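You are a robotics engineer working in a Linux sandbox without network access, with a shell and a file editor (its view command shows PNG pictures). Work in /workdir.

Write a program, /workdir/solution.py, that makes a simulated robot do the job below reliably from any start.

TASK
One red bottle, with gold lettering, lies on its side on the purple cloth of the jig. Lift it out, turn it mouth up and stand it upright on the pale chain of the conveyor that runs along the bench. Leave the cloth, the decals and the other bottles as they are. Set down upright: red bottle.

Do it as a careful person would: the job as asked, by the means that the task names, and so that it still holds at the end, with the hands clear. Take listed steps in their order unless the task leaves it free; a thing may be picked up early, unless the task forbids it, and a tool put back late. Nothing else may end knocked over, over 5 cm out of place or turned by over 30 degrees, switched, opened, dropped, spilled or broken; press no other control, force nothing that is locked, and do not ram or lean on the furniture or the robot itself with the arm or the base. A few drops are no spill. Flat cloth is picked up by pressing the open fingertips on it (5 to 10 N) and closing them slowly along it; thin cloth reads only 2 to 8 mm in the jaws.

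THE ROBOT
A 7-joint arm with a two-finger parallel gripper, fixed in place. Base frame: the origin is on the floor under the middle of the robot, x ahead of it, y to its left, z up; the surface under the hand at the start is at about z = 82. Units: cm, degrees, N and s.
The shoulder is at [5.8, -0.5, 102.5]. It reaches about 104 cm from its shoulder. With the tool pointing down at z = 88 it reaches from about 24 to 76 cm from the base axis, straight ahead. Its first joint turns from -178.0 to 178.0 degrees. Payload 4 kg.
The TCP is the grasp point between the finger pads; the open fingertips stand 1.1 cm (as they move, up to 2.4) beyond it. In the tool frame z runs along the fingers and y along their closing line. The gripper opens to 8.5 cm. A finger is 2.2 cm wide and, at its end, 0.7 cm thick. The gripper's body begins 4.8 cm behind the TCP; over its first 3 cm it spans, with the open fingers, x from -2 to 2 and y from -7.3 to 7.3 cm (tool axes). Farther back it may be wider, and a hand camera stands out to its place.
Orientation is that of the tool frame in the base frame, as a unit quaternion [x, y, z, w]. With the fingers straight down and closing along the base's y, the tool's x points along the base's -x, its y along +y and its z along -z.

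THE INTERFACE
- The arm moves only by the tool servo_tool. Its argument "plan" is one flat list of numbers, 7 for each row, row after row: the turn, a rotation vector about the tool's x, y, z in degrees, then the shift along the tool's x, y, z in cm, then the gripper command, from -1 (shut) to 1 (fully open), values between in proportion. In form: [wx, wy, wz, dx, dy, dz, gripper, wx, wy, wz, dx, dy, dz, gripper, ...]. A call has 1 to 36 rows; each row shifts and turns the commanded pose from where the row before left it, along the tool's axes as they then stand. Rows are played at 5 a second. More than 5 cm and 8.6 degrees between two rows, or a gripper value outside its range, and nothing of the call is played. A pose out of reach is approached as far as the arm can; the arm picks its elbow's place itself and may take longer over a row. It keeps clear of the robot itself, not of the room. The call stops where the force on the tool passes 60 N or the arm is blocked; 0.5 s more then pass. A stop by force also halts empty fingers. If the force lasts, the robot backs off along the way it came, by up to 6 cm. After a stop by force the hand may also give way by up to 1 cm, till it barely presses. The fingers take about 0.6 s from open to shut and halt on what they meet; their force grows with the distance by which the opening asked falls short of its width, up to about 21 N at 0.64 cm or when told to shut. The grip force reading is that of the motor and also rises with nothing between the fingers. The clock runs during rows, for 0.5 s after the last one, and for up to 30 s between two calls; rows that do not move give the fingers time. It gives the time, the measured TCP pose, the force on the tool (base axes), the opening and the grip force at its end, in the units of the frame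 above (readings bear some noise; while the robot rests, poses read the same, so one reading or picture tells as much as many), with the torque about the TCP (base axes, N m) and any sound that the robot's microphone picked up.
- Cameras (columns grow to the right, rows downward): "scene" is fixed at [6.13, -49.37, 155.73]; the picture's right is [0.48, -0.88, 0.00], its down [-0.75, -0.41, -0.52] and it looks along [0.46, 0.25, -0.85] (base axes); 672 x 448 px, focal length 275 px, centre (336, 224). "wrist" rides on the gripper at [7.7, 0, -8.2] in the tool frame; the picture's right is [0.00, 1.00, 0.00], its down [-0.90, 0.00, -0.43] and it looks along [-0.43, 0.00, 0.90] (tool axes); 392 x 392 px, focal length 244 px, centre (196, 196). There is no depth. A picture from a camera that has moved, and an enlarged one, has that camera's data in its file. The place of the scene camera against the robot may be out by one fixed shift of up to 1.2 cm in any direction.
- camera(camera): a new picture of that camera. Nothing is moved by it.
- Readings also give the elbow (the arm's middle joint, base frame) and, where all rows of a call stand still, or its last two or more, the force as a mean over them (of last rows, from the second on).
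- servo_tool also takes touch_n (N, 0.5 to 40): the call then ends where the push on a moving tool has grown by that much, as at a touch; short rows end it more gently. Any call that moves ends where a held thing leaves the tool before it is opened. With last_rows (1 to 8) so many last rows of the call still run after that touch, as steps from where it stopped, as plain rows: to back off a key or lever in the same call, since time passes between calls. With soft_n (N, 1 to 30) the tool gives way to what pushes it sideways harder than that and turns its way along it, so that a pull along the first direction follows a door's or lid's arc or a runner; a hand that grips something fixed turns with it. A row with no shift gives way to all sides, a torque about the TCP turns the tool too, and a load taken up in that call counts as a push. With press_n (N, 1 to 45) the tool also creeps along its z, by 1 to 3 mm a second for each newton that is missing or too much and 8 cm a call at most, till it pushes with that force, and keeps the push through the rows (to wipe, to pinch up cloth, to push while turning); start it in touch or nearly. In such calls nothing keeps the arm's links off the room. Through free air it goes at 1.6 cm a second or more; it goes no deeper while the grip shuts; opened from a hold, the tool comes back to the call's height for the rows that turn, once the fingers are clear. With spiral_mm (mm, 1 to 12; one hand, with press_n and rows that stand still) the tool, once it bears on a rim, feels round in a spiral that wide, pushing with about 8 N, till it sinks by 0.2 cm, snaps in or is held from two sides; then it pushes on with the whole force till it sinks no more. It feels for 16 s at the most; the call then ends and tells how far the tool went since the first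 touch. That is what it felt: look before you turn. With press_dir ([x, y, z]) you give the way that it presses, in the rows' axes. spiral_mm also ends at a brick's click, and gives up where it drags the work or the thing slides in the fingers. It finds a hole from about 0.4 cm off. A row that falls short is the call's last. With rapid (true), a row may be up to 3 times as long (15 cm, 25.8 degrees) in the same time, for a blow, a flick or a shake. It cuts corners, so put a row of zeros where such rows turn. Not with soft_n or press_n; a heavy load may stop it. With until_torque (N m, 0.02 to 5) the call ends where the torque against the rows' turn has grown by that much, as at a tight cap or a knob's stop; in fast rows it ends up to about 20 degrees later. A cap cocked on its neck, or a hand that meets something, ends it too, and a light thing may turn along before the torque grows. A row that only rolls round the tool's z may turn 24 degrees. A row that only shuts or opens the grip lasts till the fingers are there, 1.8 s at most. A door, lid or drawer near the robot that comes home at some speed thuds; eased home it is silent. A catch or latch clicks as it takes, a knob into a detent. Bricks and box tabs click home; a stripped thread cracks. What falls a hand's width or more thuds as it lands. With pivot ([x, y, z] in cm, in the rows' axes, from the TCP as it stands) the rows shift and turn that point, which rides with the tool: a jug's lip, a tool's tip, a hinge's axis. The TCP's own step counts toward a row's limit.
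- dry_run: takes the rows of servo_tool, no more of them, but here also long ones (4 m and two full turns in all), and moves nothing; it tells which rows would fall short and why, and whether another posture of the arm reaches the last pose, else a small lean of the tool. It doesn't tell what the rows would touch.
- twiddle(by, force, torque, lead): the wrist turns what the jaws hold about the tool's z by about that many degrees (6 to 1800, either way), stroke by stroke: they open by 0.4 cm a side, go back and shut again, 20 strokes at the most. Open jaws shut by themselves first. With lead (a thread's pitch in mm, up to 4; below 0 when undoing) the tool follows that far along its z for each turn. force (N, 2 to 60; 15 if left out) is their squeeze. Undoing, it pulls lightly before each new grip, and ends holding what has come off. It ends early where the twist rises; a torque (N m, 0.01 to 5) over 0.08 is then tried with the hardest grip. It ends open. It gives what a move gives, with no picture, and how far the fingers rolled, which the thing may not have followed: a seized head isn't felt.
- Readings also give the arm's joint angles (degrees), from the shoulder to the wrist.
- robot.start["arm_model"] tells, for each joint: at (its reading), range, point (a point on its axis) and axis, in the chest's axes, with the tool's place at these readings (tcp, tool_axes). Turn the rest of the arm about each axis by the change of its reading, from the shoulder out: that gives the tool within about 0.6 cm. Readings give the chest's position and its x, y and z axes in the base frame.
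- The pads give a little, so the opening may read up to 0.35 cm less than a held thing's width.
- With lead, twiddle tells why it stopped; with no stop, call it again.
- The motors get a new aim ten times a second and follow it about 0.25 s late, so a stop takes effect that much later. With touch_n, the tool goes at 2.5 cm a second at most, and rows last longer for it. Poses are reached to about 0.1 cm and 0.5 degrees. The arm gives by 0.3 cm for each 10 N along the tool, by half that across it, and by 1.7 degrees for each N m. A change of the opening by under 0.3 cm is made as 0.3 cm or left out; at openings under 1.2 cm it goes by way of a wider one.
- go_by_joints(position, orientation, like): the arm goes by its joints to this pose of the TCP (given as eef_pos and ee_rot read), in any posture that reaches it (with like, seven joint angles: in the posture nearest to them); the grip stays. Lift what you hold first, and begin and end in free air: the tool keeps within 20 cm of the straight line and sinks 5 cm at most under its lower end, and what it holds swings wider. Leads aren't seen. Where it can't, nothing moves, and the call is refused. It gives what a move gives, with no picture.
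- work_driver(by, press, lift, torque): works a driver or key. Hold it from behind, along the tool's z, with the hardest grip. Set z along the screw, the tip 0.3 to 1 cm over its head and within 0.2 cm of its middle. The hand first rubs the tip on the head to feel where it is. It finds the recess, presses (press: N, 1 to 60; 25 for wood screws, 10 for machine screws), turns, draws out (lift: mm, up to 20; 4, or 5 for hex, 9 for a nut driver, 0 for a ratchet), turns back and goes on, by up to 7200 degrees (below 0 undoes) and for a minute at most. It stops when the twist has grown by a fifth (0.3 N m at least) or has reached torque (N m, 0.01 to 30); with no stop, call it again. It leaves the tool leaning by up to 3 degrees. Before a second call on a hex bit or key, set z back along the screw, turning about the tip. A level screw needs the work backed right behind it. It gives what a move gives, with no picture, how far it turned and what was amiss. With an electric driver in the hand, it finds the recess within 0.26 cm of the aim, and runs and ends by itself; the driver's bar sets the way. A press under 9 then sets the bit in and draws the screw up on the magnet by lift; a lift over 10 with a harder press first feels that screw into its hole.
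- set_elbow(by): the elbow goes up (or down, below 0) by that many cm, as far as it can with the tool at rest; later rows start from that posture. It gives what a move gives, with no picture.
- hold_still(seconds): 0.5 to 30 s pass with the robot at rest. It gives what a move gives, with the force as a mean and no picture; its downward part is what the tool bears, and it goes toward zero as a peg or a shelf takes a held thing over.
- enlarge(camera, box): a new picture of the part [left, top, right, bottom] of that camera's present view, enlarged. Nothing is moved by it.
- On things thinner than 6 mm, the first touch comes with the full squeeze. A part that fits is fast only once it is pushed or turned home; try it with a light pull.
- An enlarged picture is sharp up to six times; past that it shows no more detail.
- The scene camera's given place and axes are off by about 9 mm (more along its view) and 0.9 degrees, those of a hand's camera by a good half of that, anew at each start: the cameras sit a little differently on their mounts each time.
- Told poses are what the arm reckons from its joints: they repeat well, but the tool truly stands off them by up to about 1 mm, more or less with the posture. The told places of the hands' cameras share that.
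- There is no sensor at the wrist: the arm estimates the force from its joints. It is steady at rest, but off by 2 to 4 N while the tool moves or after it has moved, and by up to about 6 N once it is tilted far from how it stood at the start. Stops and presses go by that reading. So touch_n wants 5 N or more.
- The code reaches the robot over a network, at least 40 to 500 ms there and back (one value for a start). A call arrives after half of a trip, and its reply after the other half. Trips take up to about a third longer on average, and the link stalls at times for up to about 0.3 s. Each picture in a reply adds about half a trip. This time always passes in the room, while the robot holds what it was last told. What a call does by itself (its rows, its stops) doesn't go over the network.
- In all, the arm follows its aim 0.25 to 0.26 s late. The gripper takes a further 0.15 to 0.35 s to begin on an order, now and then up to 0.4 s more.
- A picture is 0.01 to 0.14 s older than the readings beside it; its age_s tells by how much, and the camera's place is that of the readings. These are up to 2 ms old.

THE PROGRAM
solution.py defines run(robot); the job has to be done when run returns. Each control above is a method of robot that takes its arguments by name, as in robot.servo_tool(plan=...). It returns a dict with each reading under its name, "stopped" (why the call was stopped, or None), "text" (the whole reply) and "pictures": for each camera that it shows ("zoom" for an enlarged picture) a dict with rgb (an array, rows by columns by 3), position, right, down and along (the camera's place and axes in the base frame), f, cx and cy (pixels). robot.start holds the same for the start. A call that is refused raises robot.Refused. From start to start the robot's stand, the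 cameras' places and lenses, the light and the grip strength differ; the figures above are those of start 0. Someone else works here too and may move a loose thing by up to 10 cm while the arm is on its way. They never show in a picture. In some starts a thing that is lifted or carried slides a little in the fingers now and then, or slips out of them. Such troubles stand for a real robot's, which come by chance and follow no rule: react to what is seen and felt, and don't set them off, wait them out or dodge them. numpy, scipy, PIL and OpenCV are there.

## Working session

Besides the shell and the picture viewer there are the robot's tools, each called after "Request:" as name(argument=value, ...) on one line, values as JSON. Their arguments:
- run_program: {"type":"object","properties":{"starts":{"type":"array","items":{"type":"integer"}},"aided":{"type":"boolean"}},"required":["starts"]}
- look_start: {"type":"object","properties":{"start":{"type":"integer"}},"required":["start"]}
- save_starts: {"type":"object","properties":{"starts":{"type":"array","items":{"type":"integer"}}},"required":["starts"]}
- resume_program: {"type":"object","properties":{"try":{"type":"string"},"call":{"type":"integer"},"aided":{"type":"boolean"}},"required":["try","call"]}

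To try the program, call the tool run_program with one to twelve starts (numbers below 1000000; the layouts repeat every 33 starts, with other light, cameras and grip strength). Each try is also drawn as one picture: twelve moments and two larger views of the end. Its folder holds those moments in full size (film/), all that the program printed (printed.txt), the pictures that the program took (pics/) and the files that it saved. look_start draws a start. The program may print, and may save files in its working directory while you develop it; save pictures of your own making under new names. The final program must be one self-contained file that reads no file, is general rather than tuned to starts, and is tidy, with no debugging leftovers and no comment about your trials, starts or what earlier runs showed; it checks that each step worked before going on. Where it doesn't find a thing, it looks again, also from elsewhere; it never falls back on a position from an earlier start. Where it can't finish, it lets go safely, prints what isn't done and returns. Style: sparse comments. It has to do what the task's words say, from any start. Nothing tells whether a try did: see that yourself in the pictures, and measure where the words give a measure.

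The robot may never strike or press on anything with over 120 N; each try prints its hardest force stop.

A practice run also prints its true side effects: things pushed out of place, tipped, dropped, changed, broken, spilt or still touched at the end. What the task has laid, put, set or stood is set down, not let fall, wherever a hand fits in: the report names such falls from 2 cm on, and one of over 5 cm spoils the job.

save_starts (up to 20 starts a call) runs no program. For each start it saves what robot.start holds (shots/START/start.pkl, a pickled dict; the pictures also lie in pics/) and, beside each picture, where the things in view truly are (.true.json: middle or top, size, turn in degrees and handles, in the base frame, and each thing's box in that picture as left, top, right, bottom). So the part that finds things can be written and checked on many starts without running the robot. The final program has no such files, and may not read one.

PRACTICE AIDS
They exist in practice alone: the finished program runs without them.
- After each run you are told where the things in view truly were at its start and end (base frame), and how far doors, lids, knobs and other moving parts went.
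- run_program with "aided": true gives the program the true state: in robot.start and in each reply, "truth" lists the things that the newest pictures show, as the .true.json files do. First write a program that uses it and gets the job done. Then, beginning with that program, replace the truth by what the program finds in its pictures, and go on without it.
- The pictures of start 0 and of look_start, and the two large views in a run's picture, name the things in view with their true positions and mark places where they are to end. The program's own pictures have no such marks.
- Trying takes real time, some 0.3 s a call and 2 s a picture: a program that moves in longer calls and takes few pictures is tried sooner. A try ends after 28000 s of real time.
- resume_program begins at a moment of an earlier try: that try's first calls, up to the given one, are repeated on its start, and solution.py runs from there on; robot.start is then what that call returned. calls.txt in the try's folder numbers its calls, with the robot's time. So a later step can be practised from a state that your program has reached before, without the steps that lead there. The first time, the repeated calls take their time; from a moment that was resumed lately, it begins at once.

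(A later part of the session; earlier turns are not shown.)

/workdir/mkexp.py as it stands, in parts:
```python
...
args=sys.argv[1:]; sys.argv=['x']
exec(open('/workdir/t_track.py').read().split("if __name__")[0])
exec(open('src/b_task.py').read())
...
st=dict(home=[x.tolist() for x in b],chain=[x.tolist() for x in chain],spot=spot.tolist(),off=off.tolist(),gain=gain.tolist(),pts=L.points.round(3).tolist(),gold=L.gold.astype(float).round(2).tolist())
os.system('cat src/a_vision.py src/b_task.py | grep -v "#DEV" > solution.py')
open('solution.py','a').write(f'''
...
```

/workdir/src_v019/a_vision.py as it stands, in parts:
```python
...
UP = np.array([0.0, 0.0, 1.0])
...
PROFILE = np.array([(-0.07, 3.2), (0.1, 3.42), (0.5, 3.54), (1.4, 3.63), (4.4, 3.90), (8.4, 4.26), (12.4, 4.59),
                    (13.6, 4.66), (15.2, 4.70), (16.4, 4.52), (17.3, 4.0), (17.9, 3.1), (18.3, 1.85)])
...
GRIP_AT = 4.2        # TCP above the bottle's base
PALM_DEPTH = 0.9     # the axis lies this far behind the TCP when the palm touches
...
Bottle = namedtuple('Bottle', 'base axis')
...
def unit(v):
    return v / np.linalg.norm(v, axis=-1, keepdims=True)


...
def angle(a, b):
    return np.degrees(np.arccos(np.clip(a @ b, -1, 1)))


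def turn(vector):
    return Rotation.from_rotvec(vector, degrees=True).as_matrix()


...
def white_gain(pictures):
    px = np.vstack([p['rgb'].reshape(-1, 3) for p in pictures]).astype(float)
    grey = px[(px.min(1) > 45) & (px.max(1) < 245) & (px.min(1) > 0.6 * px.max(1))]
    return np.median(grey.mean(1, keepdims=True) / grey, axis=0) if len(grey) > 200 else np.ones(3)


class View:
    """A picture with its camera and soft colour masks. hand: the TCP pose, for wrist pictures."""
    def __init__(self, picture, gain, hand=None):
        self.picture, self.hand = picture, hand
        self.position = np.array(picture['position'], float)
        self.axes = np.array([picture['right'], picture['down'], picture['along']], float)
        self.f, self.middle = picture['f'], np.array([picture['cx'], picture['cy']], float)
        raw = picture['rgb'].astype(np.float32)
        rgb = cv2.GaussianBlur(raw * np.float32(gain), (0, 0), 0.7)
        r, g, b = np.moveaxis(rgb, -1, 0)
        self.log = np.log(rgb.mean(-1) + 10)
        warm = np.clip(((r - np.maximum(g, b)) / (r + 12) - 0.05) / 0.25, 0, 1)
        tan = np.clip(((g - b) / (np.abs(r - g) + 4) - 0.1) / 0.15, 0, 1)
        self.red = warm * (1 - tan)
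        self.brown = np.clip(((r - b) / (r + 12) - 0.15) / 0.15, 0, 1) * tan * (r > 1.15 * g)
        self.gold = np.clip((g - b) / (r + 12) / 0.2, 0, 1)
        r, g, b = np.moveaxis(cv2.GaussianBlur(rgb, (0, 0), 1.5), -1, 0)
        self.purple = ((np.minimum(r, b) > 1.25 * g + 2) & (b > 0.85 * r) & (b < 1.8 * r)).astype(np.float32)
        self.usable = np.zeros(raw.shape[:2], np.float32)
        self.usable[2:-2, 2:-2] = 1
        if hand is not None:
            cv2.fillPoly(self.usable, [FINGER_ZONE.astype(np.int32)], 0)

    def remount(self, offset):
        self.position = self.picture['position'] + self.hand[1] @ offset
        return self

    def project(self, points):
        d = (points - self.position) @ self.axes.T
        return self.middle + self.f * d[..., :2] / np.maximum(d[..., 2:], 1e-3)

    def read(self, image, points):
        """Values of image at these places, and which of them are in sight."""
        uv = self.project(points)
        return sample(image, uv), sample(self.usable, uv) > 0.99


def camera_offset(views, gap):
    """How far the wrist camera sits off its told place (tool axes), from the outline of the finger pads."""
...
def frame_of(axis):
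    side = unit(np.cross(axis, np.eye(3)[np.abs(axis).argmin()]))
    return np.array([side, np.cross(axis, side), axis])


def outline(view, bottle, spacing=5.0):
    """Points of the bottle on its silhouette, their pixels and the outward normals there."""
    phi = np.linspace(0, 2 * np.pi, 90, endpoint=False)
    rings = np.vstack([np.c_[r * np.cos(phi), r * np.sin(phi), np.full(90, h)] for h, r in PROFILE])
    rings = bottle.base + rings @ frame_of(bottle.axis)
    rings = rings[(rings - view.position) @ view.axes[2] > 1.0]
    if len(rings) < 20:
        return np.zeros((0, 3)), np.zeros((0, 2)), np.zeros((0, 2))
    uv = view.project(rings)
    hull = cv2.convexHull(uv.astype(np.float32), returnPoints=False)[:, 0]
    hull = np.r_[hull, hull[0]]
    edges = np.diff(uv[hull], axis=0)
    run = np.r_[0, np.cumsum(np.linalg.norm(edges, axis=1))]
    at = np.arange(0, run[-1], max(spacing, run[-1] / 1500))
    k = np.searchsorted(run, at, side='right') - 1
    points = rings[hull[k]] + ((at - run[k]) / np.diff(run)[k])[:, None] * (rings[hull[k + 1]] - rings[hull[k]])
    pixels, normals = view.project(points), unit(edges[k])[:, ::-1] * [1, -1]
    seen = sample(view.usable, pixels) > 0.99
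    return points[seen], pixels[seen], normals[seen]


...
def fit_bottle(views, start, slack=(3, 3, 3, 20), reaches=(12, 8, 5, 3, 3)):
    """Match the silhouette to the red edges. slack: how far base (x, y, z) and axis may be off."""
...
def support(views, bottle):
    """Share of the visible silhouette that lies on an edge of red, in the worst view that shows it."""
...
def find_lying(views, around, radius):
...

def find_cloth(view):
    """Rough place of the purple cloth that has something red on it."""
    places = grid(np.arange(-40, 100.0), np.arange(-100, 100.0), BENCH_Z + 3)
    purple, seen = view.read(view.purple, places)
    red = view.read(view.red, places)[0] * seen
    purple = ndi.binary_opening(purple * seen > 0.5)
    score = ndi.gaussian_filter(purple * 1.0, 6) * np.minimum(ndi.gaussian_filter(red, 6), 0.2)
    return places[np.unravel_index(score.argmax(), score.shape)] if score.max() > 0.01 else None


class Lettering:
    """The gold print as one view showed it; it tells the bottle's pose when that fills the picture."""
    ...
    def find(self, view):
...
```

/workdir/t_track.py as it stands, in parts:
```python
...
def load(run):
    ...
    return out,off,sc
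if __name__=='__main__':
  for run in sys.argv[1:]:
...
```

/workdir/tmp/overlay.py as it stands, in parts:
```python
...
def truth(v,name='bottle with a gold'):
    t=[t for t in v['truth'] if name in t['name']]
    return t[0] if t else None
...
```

```bash
cd /workdir && cat runs/019_start105/pics/085_wrist.json; cat > t_swung.py <<'EOF'
import sys,json
args=sys.argv[1:]; sys.argv=['x']
exec(open('/workdir/t_track.py').read().split("if __name__")[0])
from PIL import Image
def from_png(path,gain=None):
    j=json.load(open(path+'.json')); pic=dict(j); pic['rgb']=np.array(Image.open(path+'.png').convert('RGB'))
    return pic
def as_view(pic,gain):
    A=np.array([pic['right'],pic['down'],pic['along']],float)
    C=np.array([[0,1,0],[-0.9,0,-0.43],[-0.43,0,0.9]]); C=unit(C)
    R=Rotation.from_matrix(A.T@C).as_matrix()
    return View(pic,gain,(np.array(pic['position'])-R@[7.7,0,-8.2],R))
def extra():
    d='runs/019_start105/pics/'
    P=[from_png(d+'%03d_wrist'%i) for i in (7,11,15,19)]
    g=white_gain([P[0],from_png(d+'000_wrist')]); V=[as_view(p,g) for p in P]
    off,sc=camera_offset(V,8.53); out=[]
    for path,t in ((d+'085_wrist',None),('runs/021_start105/pics/084_wrist',dict(tilt=149,centre=[24.6,-50.4,93.8])),('runs/022_start105/pics/083_wrist',dict(tilt=108,centre=[29.6,-50.6,89.9]))):
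        v=as_view(from_png(path),g).remount(off); v.truth=t; v.i=path[-9:-6]; out.append(v)
    return out
def by_edges(view):
    tcp,axes=view.hand; found=[]
    for swing in range(0,200,12):
        axis=axes@turn([0,-swing,0])[:,0]
        b=fit_bottle([view],Bottle(tcp-GRIP_AT*axis,axis),slack=(1,1,1,5))
        found.append((support([view],b),swing,b))
    return max(found,key=lambda f:f[0])
def report(v):
    t=time.time(); s,sw,b=by_edges(v); c=b.base+10.4*b.axis
    print('  ',v.i,'sup %.2f'%s,sw,'tilt %.0f'%angle(b.axis,UP),v.truth and v.truth['tilt'],'pitch %.0f'%angle(v.hand[1][:,0],UP),v.truth and c-v.truth['centre'],'%.1fs'%(time.time()-t))
if __name__=='__main__':
    for v in extra(): report(v)
    for run in args:
        V,off,sc=load(run); print(run)
        for v in V[4:]:
            if v.gap<8.3 and v.truth: report(v)
EOF
python t_swung.py 020_start105 015_start6 015_start10
```

```text
{"position": [15.67, -50.42, 118.72], "right": [-0.017, -0.9999, -0.0023], "down": [-0.6532, 0.0129, -0.7571], "along": [0.757, -0.0114, -0.6533], "f": 244.3, "cx": 196.0, "cy": 196.0, "age_s": 0.033}   085 sup 0.60 84 tilt 82 None pitch 15 None 0.4s
   084 sup 0.66 60 tilt 142 149 pitch 55 [-4.56  0.01  4.72] 0.4s
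   083 sup 0.97 24 tilt 108 108 pitch 88 [ 0.48  0.05 -0.17] 0.4s
020_start105
   33 sup 0.84 0 tilt 24 23 pitch 15 [-0.06  0.01 -0.44] 0.5s
   38 sup 0.30 72 tilt 93 6 pitch 0 [ 6.9  -0.63 -5.4 ] 0.4s
   41 sup 0.77 0 tilt 8 12 pitch 6 [-0.16  0.08 -4.32] 0.4s
   43 sup 0.77 0 tilt 7 12 pitch 6 [-0.12  0.12 -4.66] 0.4s
   45 sup 0.33 120 tilt 127 1 pitch 7 [ 1.76  0.53 -8.72] 0.5s
   47 sup 0.30 120 tilt 121 1 pitch 7 [ 0.24  5.41 -7.56] 0.5s
015_start6
   37 sup 1.00 0 tilt 23 23 pitch 5 [-0.1   0.02 -0.13] 0.5s
   39 sup 1.00 24 tilt 21 23 pitch 5 [-0.51  0.09 -2.14] 0.4s
   42 sup 1.00 12 tilt 29 30 pitch 6 [-0.33  0.08 -0.82] 0.5s
   44 sup 1.00 12 tilt 29 30 pitch 6 [-0.2   0.   -0.63] 0.5s
   46 sup 1.00 12 tilt 29 30 pitch 6 [-0.31  0.01 -0.8 ] 0.5s
   48 sup 1.00 12 tilt 30 30 pitch 6 [-0.26  0.01 -0.83] 0.5s
   50 sup 1.00 12 tilt 30 31 pitch 7 [-0.35  0.04 -0.99] 0.5s
   52 sup 1.00 12 tilt 30 31 pitch 8 [-0.35  0.05 -0.78] 0.5s
   54 sup 1.00 36 tilt 30 32 pitch 8 [-0.63  0.02 -1.84] 0.4s
   56 sup 1.00 12 tilt 30 32 pitch 7 [-0.45  0.03 -1.13] 0.5s
   102 sup 1.00 24 tilt 47 48 pitch 5 [-0.04  0.07 -0.04] 0.4s
   148 sup 0.79 0 tilt 6 11 pitch 5 [ 0.04  0.   -3.56] 0.4s
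   150 sup 0.74 0 tilt 11 11 pitch 5 [0.22 0.09 7.68] 0.5s
   153 sup 0.94 0 tilt 6 10 pitch 5 [-0.03  0.   -3.26] 0.4s
   155 sup 0.33 180 tilt 174 4 pitch 6 [ -1.49  -1.35 -12.12] 0.5s
   157 sup 0.34 132 tilt 138 5 pitch 6 [ 2.02 -0.5  -9.95] 0.4s
   159 sup 0.32 156 tilt 163 5 pitch 6 [  2.15  -0.07 -12.96] 0.4s
   161 sup 0.34 120 tilt 120 2 pitch 6 [ 4.07 -3.97 -9.08] 0.4s
   163 sup 0.28 132 tilt 137 1 pitch 6 [ 1.07 -0.62 -9.99] 0.4s
015_start10
   104 sup 0.99 12 tilt 18 19 pitch 5 [-0.24 -0.18 -1.15] 0.4s
   106 sup 0.98 0 tilt 17 19 pitch 5 [-0.19 -0.19 -1.03] 0.4s
   109 sup 0.97 12 tilt 17 19 pitch 5 [-0.28 -0.24 -1.69] 0.4s
   111 sup 0.99 12 tilt 18 20 pitch 6 [-0.38 -0.28 -1.64] 0.5s
   113 sup 0.99 12 tilt 18 20 pitch 6 [-0.31 -0.22 -1.4 ] 0.4s
   115 sup 0.57 12 tilt 3 0 pitch 7 [0.69 0.35 0.1 ] 0.4s
   117 sup 0.57 36 tilt 2 0 pitch 7 [1.61 1.13 1.09] 0.4s
```

```bash
cd /workdir && python - <<'EOF'
s=open('src/a_vision.py').read()
old=s[s.index("def outline(view"):s.index("    hull = np.r_[hull, hull[0]]")]
new='''def skin(view, bottle):
    """Points all over the bottle's body, as far as they are in front of the camera."""
    phi = np.linspace(0, 2 * np.pi, 90, endpoint=False)
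    rings = np.vstack([np.c_[r * np.cos(phi), r * np.sin(phi), np.full(90, h)] for h, r in PROFILE])
    rings = bottle.base + rings @ frame_of(bottle.axis)
    return rings[(rings - view.position) @ view.axes[2] > 1.0]


def outline(view, bottle, spacing=5.0):
    """Points of the bottle on its silhouette, their pixels and the outward normals there."""
    rings = skin(view, bottle)
    if len(rings) < 20:
        return np.zeros((0, 3)), np.zeros((0, 2)), np.zeros((0, 2))
    uv = view.project(rings)
    hull = cv2.convexHull(uv.astype(np.float32), returnPoints=False)[:, 0]
'''
s=s.replace(old,new)
s=s.replace('''def find_cloth(view):''','''def find_held(view):
    """The bottle between the pads, by the red that it covers, however far it has swung there."""
    tcp, axes = view.hand
    worth = (view.red - 0.3) * view.usable

    def covered(bottle):
        hull = cv2.convexHull(view.project(skin(view, bottle)).astype(np.int32))
        return (cv2.fillConvexPoly(np.zeros_like(worth), hull, 1) * worth).sum()

    guesses = []
    for swing in np.arange(3, 200, 4):
        axis = axes @ turn([0, -swing, 0])[:, 0]
        guesses += [Bottle(tcp + slid * axes[:, 2] - GRIP_AT * axis, axis)
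                    for slid in np.arange(-PALM_DEPTH, min(swing / 15, 2.2), 0.5)]
    guess = max(guesses, key=covered)
    bottle = fit_bottle([view], guess, slack=(0.3, 0.3, 0.3, 3))
    return bottle if support([view], bottle) > 0.85 else guess


def find_cloth(view):''')
open('src/a_vision.py','w').write(s)
t=open('t_swung.py').read()
t=t.replace("s,sw,b=by_edges(v)","b=find_held(v); s=support([v],b); sw=round(angle(b.axis,v.hand[1][:,0]))")
open('t_swung.py','w').write(t)
EOF
python t_swung.py 020_start105 015_start6 015_start10 015_start13 015_start7
```

```text
   085 sup 0.38 159 tilt 174 None pitch 15 None 0.2s
   084 sup 0.17 91 tilt 146 149 pitch 55 [-1.56 -0.05  0.92] 0.2s
   083 sup 0.96 20 tilt 108 108 pitch 88 [ 0.88  0.03 -0.22] 0.2s
020_start105
   33 sup 0.85 10 tilt 25 23 pitch 15 [-0.16  0.01 -0.82] 0.2s
   38 sup 0.81 7 tilt 7 6 pitch 0 [ 0.11 -0.02 -0.88] 0.2s
   41 sup 0.57 7 tilt 13 12 pitch 6 [ 0.02  0.03 -0.88] 0.2s
   43 sup 0.52 7 tilt 13 12 pitch 6 [ 0.    0.06 -0.86] 0.2s
   45 sup 0.02 3 tilt 10 1 pitch 7 [ 0.84  0.17 -0.98] 0.2s
   47 sup 0.02 3 tilt 10 1 pitch 7 [ 0.89  0.15 -0.9 ] 0.2s
015_start6
   37 sup 1.00 18 tilt 23 23 pitch 5 [-0.18  0.03 -0.53] 0.2s
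   39 sup 1.00 18 tilt 23 23 pitch 5 [-0.28  0.09 -0.86] 0.2s
   42 sup 1.00 23 tilt 29 30 pitch 6 [-0.34  0.08 -0.81] 0.2s
   44 sup 1.00 23 tilt 29 30 pitch 6 [-0.26 -0.   -0.82] 0.2s
   46 sup 1.00 23 tilt 29 30 pitch 6 [-0.31  0.01 -0.81] 0.2s
   48 sup 1.00 23 tilt 29 30 pitch 6 [-0.27  0.01 -0.85] 0.2s
   50 sup 1.00 23 tilt 30 31 pitch 7 [-0.32  0.04 -0.89] 0.2s
   52 sup 1.00 23 tilt 30 31 pitch 8 [-0.36  0.04 -0.79] 0.2s
   54 sup 1.00 23 tilt 31 32 pitch 8 [-0.36  0.02 -1.01] 0.2s
   56 sup 1.00 23 tilt 30 32 pitch 7 [-0.41  0.03 -1.  ] 0.2s
   102 sup 1.00 42 tilt 47 48 pitch 5 [-0.03  0.07 -0.02] 0.2s
   148 sup 0.95 6 tilt 11 11 pitch 5 [-0.03  0.05 -0.26] 0.2s
   150 sup 0.97 6 tilt 10 11 pitch 5 [-0.07  0.05 -0.13] 0.2s
   153 sup 0.96 4 tilt 10 10 pitch 5 [-0.08  0.03 -0.26] 0.2s
   155 sup 0.16 3 tilt 9 4 pitch 6 [ 0.4  -0.05 -0.29] 0.2s
   157 sup 0.03 3 tilt 9 5 pitch 6 [ 0.41  0.06 -0.27] 0.2s
   159 sup 0.12 3 tilt 9 5 pitch 6 [ 0.42 -0.05 -0.3 ] 0.2s
   161 sup 0.01 3 tilt 9 2 pitch 6 [ 0.71  0.04 -0.42] 0.2s
   163 sup 0.00 3 tilt 9 1 pitch 6 [ 0.75 -0.02 -0.45] 0.2s
015_start10
   104 sup 0.95 14 tilt 19 19 pitch 5 [-0.15 -0.18 -0.47] 0.2s
   106 sup 0.97 13 tilt 18 19 pitch 5 [-0.12 -0.19 -0.46] 0.2s
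   109 sup 0.96 13 tilt 18 19 pitch 5 [-0.18 -0.23 -1.06] 0.2s
   111 sup 0.96 13 tilt 19 20 pitch 6 [-0.21 -0.26 -0.57] 0.2s
   113 sup 0.98 13 tilt 19 20 pitch 6 [-0.14 -0.21 -0.28] 0.2s
   115 sup 0.85 7 tilt 2 0 pitch 7 [ 0.07 -0.19 -0.21] 0.2s
   117 sup 0.88 7 tilt 2 0 pitch 7 [ 0.06 -0.18 -0.21] 0.2s
015_start13
   70 sup 0.99 24 tilt 29 31 pitch 5 [-0.16 -0.03 -0.78] 0.2s
   72 sup 0.99 24 tilt 29 31 pitch 5 [-0.03 -0.04 -0.58] 0.2s
   75 sup 0.99 24 tilt 30 31 pitch 6 [ 0.08  0.03 -0.23] 0.2s
   77 sup 0.97 24 tilt 30 31 pitch 6 [-0.13 -0.02 -0.65] 0.2s
   79 sup 0.97 24 tilt 30 32 pitch 6 [-0.07 -0.03 -0.6 ] 0.2s
   81 sup 0.97 24 tilt 30 32 pitch 6 [-0.12 -0.01 -0.73] 0.2s
   83 sup 0.97 24 tilt 30 32 pitch 7 [-0.15 -0.06 -0.8 ] 0.2s
   85 sup 0.97 24 tilt 31 33 pitch 7 [-0.16 -0.03 -0.71] 0.2s
   87 sup 0.98 24 tilt 31 33 pitch 7 [-0.09 -0.04 -0.63] 0.2s
   89 sup 0.99 24 tilt 31 33 pitch 7 [-0.18 -0.07 -0.72] 0.2s
   135 sup 0.88 4 tilt 8 12 pitch 5 [ 0.17 -0.03 -1.6 ] 0.2s
   137 sup 0.96 7 tilt 12 16 pitch 5 [-0.01 -0.06 -1.97] 0.2s
   140 sup 0.94 10 tilt 15 16 pitch 5 [ 0.   -0.03 -0.44] 0.2s
   142 sup 0.44 3 tilt 8 8 pitch 5 [ 0.26  0.03 -0.26] 0.2s
   144 sup 0.13 3 tilt 9 0 pitch 6 [ 0.61  0.04 -0.37] 0.2s
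   146 sup 0.10 3 tilt 9 0 pitch 6 [ 0.53  0.01 -0.37] 0.2s
015_start7
   37 sup 0.93 6 tilt 11 12 pitch 5 [-0.04  0.13 -0.26] 0.2s
   39 sup 0.95 6 tilt 11 12 pitch 5 [-0.08  0.06 -0.32] 0.2s
   42 sup 0.05 3 tilt 9 3 pitch 6 [ 0.48  0.05 -0.1 ] 0.2s
   44 sup 0.08 3 tilt 9 2 pitch 6 [ 0.53  0.08 -0.14] 0.2s
```

```bash
cd /workdir && sed -i 's/for swing in np.arange(3, 200, 4):/for swing in range(-4, 200, 4):/' src/a_vision.py && python t_swung.py 020_start105 015_start6 015_start10 015_start13 015_start7 015_start8 015_start11 015_start12 015_start14 | awk '{ if ($1 ~ /start/) print; else if ($7<14) print }'
```

```text
020_start105
   38 sup 0.89 4 tilt 4 6 pitch 0 [ 0.25  0.01 -4.3 ] 0.2s
   41 sup 0.33 0 tilt 6 12 pitch 6 [-0.23  0.03 -0.81] 0.2s
   43 sup 0.39 0 tilt 6 12 pitch 6 [-0.25  0.06 -0.79] 0.2s
   45 sup 0.00 4 tilt 3 1 pitch 7 [ 0.09  0.17 -0.9 ] 0.2s
   47 sup 0.00 4 tilt 3 1 pitch 7 [ 0.14  0.15 -0.82] 0.2s
015_start6
   148 sup 0.95 6 tilt 11 11 pitch 5 [-0.03  0.05 -0.23] 0.2s
   150 sup 0.96 5 tilt 10 11 pitch 5 [-0.07  0.04 -0.1 ] 0.2s
   153 sup 0.95 4 tilt 9 10 pitch 5 [-0.07  0.03 -0.24] 0.2s
   155 sup 0.53 0 tilt 6 4 pitch 6 [ 0.08 -0.06 -0.25] 0.2s
   157 sup 0.41 0 tilt 6 5 pitch 6 [ 0.09  0.06 -0.23] 0.2s
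   159 sup 0.24 0 tilt 6 5 pitch 6 [ 0.1  -0.05 -0.26] 0.2s
   161 sup 0.30 4 tilt 2 2 pitch 6 [-0.04  0.03 -0.35] 0.2s
   163 sup 0.41 4 tilt 2 1 pitch 6 [-0.   -0.03 -0.38] 0.2s
015_start10
   115 sup 0.89 7 tilt 2 0 pitch 7 [ 0.09 -0.19 -0.33] 0.2s
   117 sup 0.87 7 tilt 2 0 pitch 7 [ 0.07 -0.19 -0.33] 0.2s
015_start13
   135 sup 0.91 3 tilt 8 12 pitch 5 [ 0.17 -0.03 -1.56] 0.2s
   142 sup 0.11 0 tilt 5 8 pitch 5 [-0.06  0.03 -0.22] 0.2s
   144 sup 0.00 4 tilt 2 0 pitch 6 [-0.14  0.04 -0.3 ] 0.2s
   146 sup 0.26 4 tilt 2 0 pitch 6 [ 0.27  0.01 -0.35] 0.2s
015_start7
   37 sup 0.94 6 tilt 11 12 pitch 5 [-0.03  0.13 -0.21] 0.2s
   39 sup 0.91 6 tilt 11 12 pitch 5 [-0.08  0.05 -0.29] 0.2s
   42 sup 0.00 4 tilt 2 3 pitch 6 [-0.27  0.04 -0.04] 0.2s
   44 sup 0.00 4 tilt 2 2 pitch 6 [-0.22  0.08 -0.08] 0.2s
015_start8
   37 sup 0.99 5 tilt 10 11 pitch 5 [-0.1  -0.12 -0.46] 0.2s
   39 sup 0.99 5 tilt 10 11 pitch 5 [-0.12 -0.05 -0.38] 0.2s
   42 sup 0.98 3 tilt 3 4 pitch 5 [-0.1  -0.11 -0.06] 0.2s
   44 sup 0.97 3 tilt 3 4 pitch 6 [-0.14 -0.05 -0.02] 0.2s
015_start11
   37 sup 0.48 8 tilt 13 13 pitch 5 [ 0.09  0.03 -0.04] 0.2s
   39 sup 0.26 4 tilt 9 12 pitch 5 [ 0.12  0.02 -0.03] 0.2s
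   42 sup 0.42 4 tilt 2 0 pitch 6 [-0.12 -0.01 -0.03] 0.2s
   44 sup 0.43 4 tilt 1 0 pitch 5 [-0.03 -0.01 -0.03] 0.2s
015_start12
   37 sup 0.91 4 tilt 9 12 pitch 5 [-0.09  0.01 -3.04] 0.2s
   39 sup 0.92 4 tilt 9 11 pitch 5 [-0.11 -0.01 -2.68] 0.2s
   42 sup 0.00 4 tilt 1 1 pitch 5 [-0.21 -0.06  0.01] 0.2s
   44 sup 0.00 4 tilt 2 1 pitch 6 [-0.2  -0.02 -0.09] 0.2s
015_start14
   37 sup 0.58 4 tilt 8 11 pitch 4 [ 0.19 -0.08 -0.34] 0.2s
   39 sup 0.60 4 tilt 10 12 pitch 6 [ 0.21  0.   -0.26] 0.2s
   42 sup 0.55 4 tilt 2 2 pitch 6 [ 0.39 -0.08 -0.35] 0.2s
   44 sup 0.42 0 tilt 6 2 pitch 6 [ 0.27 -0.01 -0.31] 0.2s
```

```bash
cd /workdir && python - <<'EOF'
s=open('src/a_vision.py').read()
old=s[s.index("    guesses = []\n    for swing in range(-4"):s.index("def find_cloth(view):")]
new='''    guesses = []
    for swing in range(-4, 200, 2):
        axis = axes @ turn([0, -swing, 0])[:, 0]
        guesses += [Bottle(tcp + (slid - PALM_DEPTH) * axes[:, 2] - GRIP_AT * axis, axis)
                    for slid in np.clip(swing / 30, 0, 2) * np.array([0.6, 1, 1.4])]
    return max(guesses, key=covered)


'''
s=s.replace(old,new)
open('src/a_vision.py','w').write(s)
EOF
python t_swung.py 020_start105 015_start6 015_start10 015_start13 015_start7 015_start8 015_start11 015_start12 015_start14 011_start1 | awk '{ if ($1 ~ /start/) print; else {$2="";$3=""; print} }' | awk 'NR<4 || NR%2==0'
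```

```text
085   156 tilt 171 None pitch 15 None 0.2s
084   90 tilt 145 149 pitch 55 [-0.78 -0.07 0. ] 0.2s
083   24 tilt 112 108 pitch 88 [-0.5 0.09 0.01] 0.2s
020_start105
38   6 tilt 6 6 pitch 0 [ 0.12 -0.02 -0.86] 0.2s
43   4 tilt 10 12 pitch 6 [-0.13 0.06 -0.82] 0.2s
47   4 tilt 3 1 pitch 7 [ 0.14 0.15 -0.82] 0.2s
37   18 tilt 23 23 pitch 5 [-0.23 0. -0.81] 0.1s
42   22 tilt 28 30 pitch 6 [-0.46 0.03 -0.82] 0.1s
46   22 tilt 28 30 pitch 6 [-0.47 -0.01 -0.85] 0.2s
50   22 tilt 29 31 pitch 7 [-0.42 0. -0.92] 0.2s
54   22 tilt 30 32 pitch 8 [-0.43 0.06 -0.94] 0.2s
102   46 tilt 51 48 pitch 5 [ 0.3 -0.01 0.57] 0.2s
150   4 tilt 9 11 pitch 5 [-0.13 -0.08 -0.16] 0.2s
155   2 tilt 4 4 pitch 6 [-0.14 -0.06 -0.23] 0.1s
159   2 tilt 4 5 pitch 6 [-0.12 -0.06 -0.24] 0.2s
163   4 tilt 2 1 pitch 6 [-0. -0.03 -0.38] 0.1s
104   14 tilt 19 19 pitch 5 [-0.14 -0.13 -0.31] 0.1s
109   12 tilt 17 19 pitch 5 [-0.18 -0.15 -0.26] 0.1s
113   12 tilt 18 20 pitch 6 [-0.21 -0.12 -0.24] 0.1s
117   2 tilt 5 0 pitch 7 [-0.16 -0.21 -0.34] 0.2s
70   24 tilt 29 31 pitch 5 [-0.07 -0.01 -0.67] 0.2s
75   24 tilt 30 31 pitch 6 [-0.04 -0. -0.62] 0.2s
79   24 tilt 30 32 pitch 6 [-0.02 -0.04 -0.61] 0.2s
83   24 tilt 31 32 pitch 7 [-0.1 -0.07 -0.68] 0.2s
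87   24 tilt 31 33 pitch 7 [-0.06 -0.05 -0.58] 0.2s
135   4 tilt 9 12 pitch 5 [-0.03 -0.05 0.09] 0.2s
140   10 tilt 15 16 pitch 5 [ 0.06 -0.03 -0.39] 0.2s
144   2 tilt 4 0 pitch 6 [ 0.08 0.04 -0.31] 0.1s
015_start7
39   4 tilt 9 12 pitch 5 [-0.09 0.02 -0.07] 0.2s
44   2 tilt 4 2 pitch 6 [-0.01 0.08 -0.09] 0.2s
37   4 tilt 9 11 pitch 5 [-0.06 -0.09 -0.04] 0.2s
42   2 tilt 3 4 pitch 5 [-0.23 -0.07 -0.13] 0.2s
015_start11
39   6 tilt 11 12 pitch 5 [-0.05 0.02 -0.04] 0.2s
44   4 tilt 1 0 pitch 5 [-0.03 -0.01 -0.03] 0.2s
37   6 tilt 11 12 pitch 5 [-0.02 -0.01 -0.06] 0.2s
42   2 tilt 3 1 pitch 5 [ 0.01 -0.07 0. ] 0.2s
015_start14
39   6 tilt 12 12 pitch 6 [ 0.2 0. -0.28] 0.2s
44   2 tilt 4 2 pitch 6 [ 0.06 -0.01 -0.29] 0.2s
53   14 tilt 19 20 pitch 5 [0.12 0. 0.2 ] 0.2s
57   14 tilt 19 20 pitch 5 [ 0.01 -0.01 0.14] 0.2s
61   14 tilt 20 21 pitch 6 [ 0.02 -0.07 0.13] 0.2s
65   14 tilt 19 20 pitch 5 [0.01 0.02 0.15] 0.2s
```

```bash
cd /workdir && cat > t_palm.py <<'EOF'
import sys,glob
args=sys.argv[1:]; sys.argv=['x']
exec(open('/workdir/t_track.py').read().split("if __name__")[0])
def depth(view):
    tcp,axes=view.hand; worth=(view.red-0.3)*view.usable
    def covered(b):
        hull=cv2.convexHull(view.project(skin(view,b)).astype(np.int32))
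        return (cv2.fillConvexPoly(np.zeros_like(worth),hull,1)*worth).sum()
    ds=np.arange(-1.5,2,0.1)
    c=[covered(Bottle(tcp+d*axes[:,2]-GRIP_AT*axes[:,0],axes[:,0])) for d in ds]
    return ds[np.argmax(c)]
for d in sorted(glob.glob('runs/01[145]_*/rec.pkl')+glob.glob('runs/020*/rec.pkl')):
    run=d.split('/')[1]; V,off,sc=load(run)
    L=pickle.load(open(d,'rb'))
    T=[(i,round(o['eef_pos'][2],2),bool(o['stopped']),round(o['force'][2])) for i,(n,kw,o) in enumerate(L) if kw.get('touch_n')==6]
    print(run,T)
    for v in V[4:]:
        p,R=v.hand
        if v.gap>8.3 and p[2]<90 and abs(R[2,2])>0.99:
            print('   ',v.i,round(depth(v),2),v.truth and round((R.T@(v.truth['centre']-p))[2],2), 'swing',round(angle(find_held(v).axis,R[:,0])))
EOF
python t_palm.py
```

```text
011_start1 [(27, 87.54, True, 0), (43, 87.6, True, 0)]
    28 -1.1 -0.84 swing 2
    44 -1.0 -0.86 swing 2
011_start16 [(27, 87.62, True, 1)]
    28 -0.9 -0.76 swing 0
011_start5 [(27, 87.59, True, 2)]
    28 -0.8 -0.81 swing 0
014_start1 [(27, 87.54, True, 0)]
    28 -1.1 -0.79 swing 2
014_start16 [(27, 87.63, True, -1)]
    28 -1.0 -0.78 swing 0
014_start5 [(27, 87.57, True, 2)]
    28 -0.8 -0.84 swing 0
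015_start10 [(27, 87.54, True, 1), (60, 87.58, True, 0), (94, 87.59, True, 1)]
    28 -0.7 -0.74 swing 2
    61 -0.8 -0.75 swing 0
    95 -0.8 -0.74 swing 0
015_start11 [(27, 87.59, True, 3)]
    28 -0.9 -0.88 swing 0
015_start12 [(27, 87.59, True, 2)]
    28 -0.9 -0.82 swing 0
015_start13 [(27, 87.6, True, -2), (60, 87.73, True, 1), (125, 87.68, True, -1)]
    28 -1.0 -0.8 swing 0
    61 -0.9 -0.87 swing 0
    126 -0.9 -0.87 swing 0
015_start14 [(27, 87.61, True, 2)]
    28 -0.9 -1.0 swing 0
015_start6 [(27, 87.59, True, 2), (92, 87.72, True, 0), (138, 87.79, True, 2)]
    28 -0.9 -0.81 swing 0
    93 -1.0 -0.82 swing 0
    139 -0.9 -0.71 swing 0
015_start7 [(27, 87.6, True, 3)]
    28 -1.0 -0.93 swing 0
015_start8 [(27, 87.54, True, 2)]
    28 -0.8 -0.85 swing 0
020_start105 [(27, 87.48, True, 2)]
    28 -0.8 -0.61 swing 0
```

```bash
cd /workdir && cat > t_cmp.py <<'EOF'
import sys,glob
args=sys.argv[1:]; sys.argv=['x']
exec(open('/workdir/t_swung.py').read().split("if __name__=='__main__':\n    for v in extra")[0])
def sag(b,R):
    x,_,z=b.axis@R; return np.degrees(np.arctan2(z,x))
for d in sorted(glob.glob('runs/019_*')):
    names=sorted(p[:-4] for p in glob.glob(d+'/pics/*_wrist.png'))
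    P=[from_png(n) for n in names]; g=white_gain([P[1],P[0]]); V=[as_view(p,g) for p in P[1:]]
    off,sc=camera_offset(V[:4],8.53); V=[v.remount(off) for v in V]; out=[]; L=None
    for k,v in enumerate(V):
        p,R=v.hand
        if abs(R[2,2])>0.99 and 94<p[2]<100:
            b=find_lying([V[k-1]],p+8.6*R[:,0]-9*UP,16); b=fit_bottle([V[k-1],v],b,slack=(3,3,3,5)); L=Lettering(v,b)
        elif L and v.red.mean()>0.35:
            a=L.find(v); c=find_held(v)
            out.append('%s/%.0f(p%.0f)'%('-' if a is None else '%.0f'%sag(a,R),sag(c,R),angle(R[:,0],UP)))
    print(d[-3:],' '.join(out),flush=True)
EOF
python t_cmp.py; python - <<'EOF'
import pickle
s=pickle.load(open('/workdir/runs/020_start105/rec.pkl','rb'))[0][2]
print(s['arm_model']['range'])
EOF
```

```text
101 -1/0(p89) 7/6(p15) 7/6(p0) 3/2(p4) 3/2(p5) -5/-4(p5) -5/-4(p5)
102 -1/-0(p90) 9/8(p15) -0/0(p0) -2/-2(p7) -2/-2(p7)
103 -0/-0(p90) 6/6(p15) 6/6(p0) 5/4(p5) -1/0(p6) -3/-2(p6)
104 -1/-0(p90) 5/6(p15) 5/6(p0) -3/0(p5) -3/-0(p5)
105 2/-0(p86) 1/0(p88)
106 -1/-0(p90) 13/12(p15) 4/4(p0) -1/-0(p3) -1/0(p4)
107 -1/-0(p90) 7/6(p15) 6/6(p0) 4/4(p5) 2/2(p5) -4/-2(p6) -4/-2(p6)
108 -1/-0(p90) 6/6(p15) 6/6(p0) 4/4(p4) 3/2(p5) -4/-2(p5) -4/-2(p6)
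109 1/0(p88) 5/6(p15) 5/6(p0) 3/4(p4) 3/4(p4) -1/2(p4) -1/2(p4)
110 0/-0(p90) 8/6(p15) 8/6(p0) 6/4(p6) 5/4(p6) -5/-2(p7) -5/-2(p7)
[[-175.0, 175.0], [-126.0, 126.0], [-175.0, 175.0], [2.0, 145.0], [-175.0, 175.0], [-117.0, 117.0], [-175.0, 175.0]]
```

```bash
cd /workdir && cat solution.py
```

```text
def run(robot):
    s = robot.start
    print({k: s[k] for k in ('t', 'eef_pos', 'finger_gap', 'grasp_force', 'force', 'wrist_torque')}, s.get('stopped'))
    r = robot.camera(camera='wrist')
    print([t for t in r.get('truth') or [] if 'bottle with a gold' in t['name']])
```

Request:
resume_program(try="019_start105", call=74)

```text
start 105: the program ran to its end; ended at 152 s after 1 calls; force stops 1, the hardest at 68 N; side effects: work bottle was dropped, not set down; picture: runs/023_start105/film.png
truly, at the start (base frame, cm): red bottle with a gold name middle [30.7, -50.7, 88.5], turned -91.0 degrees; conveyor chain middle [78.5, -16.5, 84.4], turned -90.0 degrees; red bottle with a crooked band middle [45.8, -16.9, 92.4], turned -150.0 degrees; square gold decal middle [43.5, -29.3, 82.7], its own corners [[42.7, -27.2, 82.9], [41.4, -30.1, 82.6], [44.4, -31.4, 82.5], [45.7, -28.5, 82.8]], 100% lying open; square gold decal middle [44.1, -27.4, 82.9], its own corners [[43.1, -25.4, 83.3], [42.1, -28.4, 82.7], [45.2, -29.3, 82.6], [46.1, -26.3, 83.1]], 100% lying open; square gold decal middle [47.3, -29.0, 82.7], its own corners [[45.6, -27.5, 82.9], [45.8, -30.7, 82.6], [49.0, -30.5, 82.6], [48.8, -27.3, 82.9]], 100% lying open; clear film sheet middle [51.4, -27.7, 83.0], its own corners [[42.2, -21.0, 84.2], [42.2, -34.7, 82.5], [60.0, -33.6, 82.5], [61.2, -21.4, 84.1]], 100% lying open; clear film sheet middle [52.2, -30.8, 82.8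], its own corners [[43.6, -24.0, 83.6], [42.1, -38.3, 82.5], [61.2, -37.8, 82.5], [61.8, -23.3, 83.7]], 100% lying open; gold name decal middle [53.4, -35.9, 82.5], its own corners [[57.8, -38.6, 82.5], [58.5, -35.1, 82.5], [48.9, -33.1, 82.5], [48.2, -36.6, 82.5]], 100% lying open; steel decal tray middle [52.6, -37.9, 82.9], turned -90.0 degrees; gold name decal middle [48.0, -42.9, 82.5], its own corners [[42.9, -41.8, 82.4], [43.4, -45.3, 82.5], [53.1, -44.0, 82.5], [52.6, -40.4, 82.5]], 100% lying open; square gold decal middle [54.0, -29.8, 82.6], its own corners [[52.8, -27.9, 82.8], [52.1, -31.0, 82.6], [55.2, -31.7, 82.5], [55.9, -28.6, 82.7]], 100% lying open; tray liner middle [51.9, -40.6, 82.4], its own corners [[43.0, -31.0, 82.4], [43.0, -49.6, 82.4], [60.5, -50.6, 82.4], [60.9, -31.0, 82.4]], 100% lying open; tray liner middle [51.9, -40.8, 82.4], its own corners [[42.0, -31.0, 82.4], [42.0, -50.0, 82.4], [61.5, -51.0, 82.4], [61.9, -31.0, 82.4]], 100% lying open; tray liner middle [52.5, -40.4, 82.5], its own corners [[43.9, -31.0, 82.5], [43.8, -49.2, 82.5], [61.0, -50.3, 82.4], [61.4, -31.1, 82.4]], 100% lying open; banded red bottle middle [25.3, -19.9, 92.4], turned 88.0 degrees
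truly, at the end (base frame, cm): red bottle with a gold name middle [29.7, -29.2, 86.4], turned 81.0 degrees; conveyor chain middle [78.5, -16.5, 84.4], turned -90.0 degrees; red bottle with a crooked band middle [45.8, -16.9, 92.4], turned -150.0 degrees; banded red bottle middle [50.0, -5.5, 92.4], turned -80.0 degrees; banded red bottle middle [32.5, -13.3, 92.4], turned 82.0 degrees; banded red bottle middle [60.5, -7.0, 92.4], turned -110.0 degrees; clear film sheet middle [52.4, -27.7, 83.0], its own corners [[43.0, -21.3, 84.2], [43.4, -35.1, 82.5], [61.2, -33.4, 82.5], [62.0, -21.1, 84.1]], 100% lying open; square gold decal middle [45.0, -27.8, 82.9], its own corners [[43.8, -25.9, 83.2], [43.1, -28.9, 82.7], [46.2, -29.7, 82.6], [46.9, -26.6, 83.1]], 100% lying open; square gold decal middle [48.2, -29.3, 82.7], its own corners [[46.4, -27.9, 82.9], [46.8, -31.1, 82.6], [50.0, -30.6, 82.6], [49.6, -27.5, 82.9]], 100% lying open; square gold decal middle [44.7, -29.8, 82.6], its own corners [[44.2, -27.7, 82.9], [42.5, -30.4, 82.5], [45.2, -32.0, 82.5], [46.9, -29.3, 82.7]], 100% lying open; clear film sheet middle [53.2, -30.8, 82.8], its own corners [[44.3, -24.3, 83.6], [43.4, -38.7, 82.5], [62.5, -37.5, 82.5], [62.5, -23.0, 83.8]], 100% lying open; square gold decal middle [54.9, -29.8, 82.6], its own corners [[53.7, -27.9, 82.8], [53.0, -31.0, 82.6], [56.1, -31.7, 82.5], [56.8, -28.6, 82.7]], 100% lying open; banded red bottle middle [25.3, -19.8, 92.4], turned 88.0 degrees; square gold decal middle [60.9, -27.8, 82.8], its own corners [[59.4, -26.2, 83.0], [59.3, -29.4, 82.6], [62.5, -29.4, 82.6], [62.6, -26.3, 83.0]], 100% lying open; gold name decal middle [54.0, -35.8, 82.5], its own corners [[58.5, -38.6, 82.5], [59.2, -35.0, 82.5], [49.6, -33.1, 82.6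], [48.9, -36.6, 82.5]], 100% lying open; laser plug middle [50.6, -47.1, 128.5], turned 90.0 degrees
truly, parts that move: emergency stop slides from 0 (shut) to 9 (open) mm: 0 at the start, 0 to 0 on the way, 0 at the end
{'t': 151.3, 'eef_pos': [48.28, -20.71, 110.22], 'finger_gap': 8.5, 'grasp_force': 0.0, 'force': [-0.9, -1.7, 0.5], 'wrist_torque': [0.16, -0.12, 0.03]} None
[]
```

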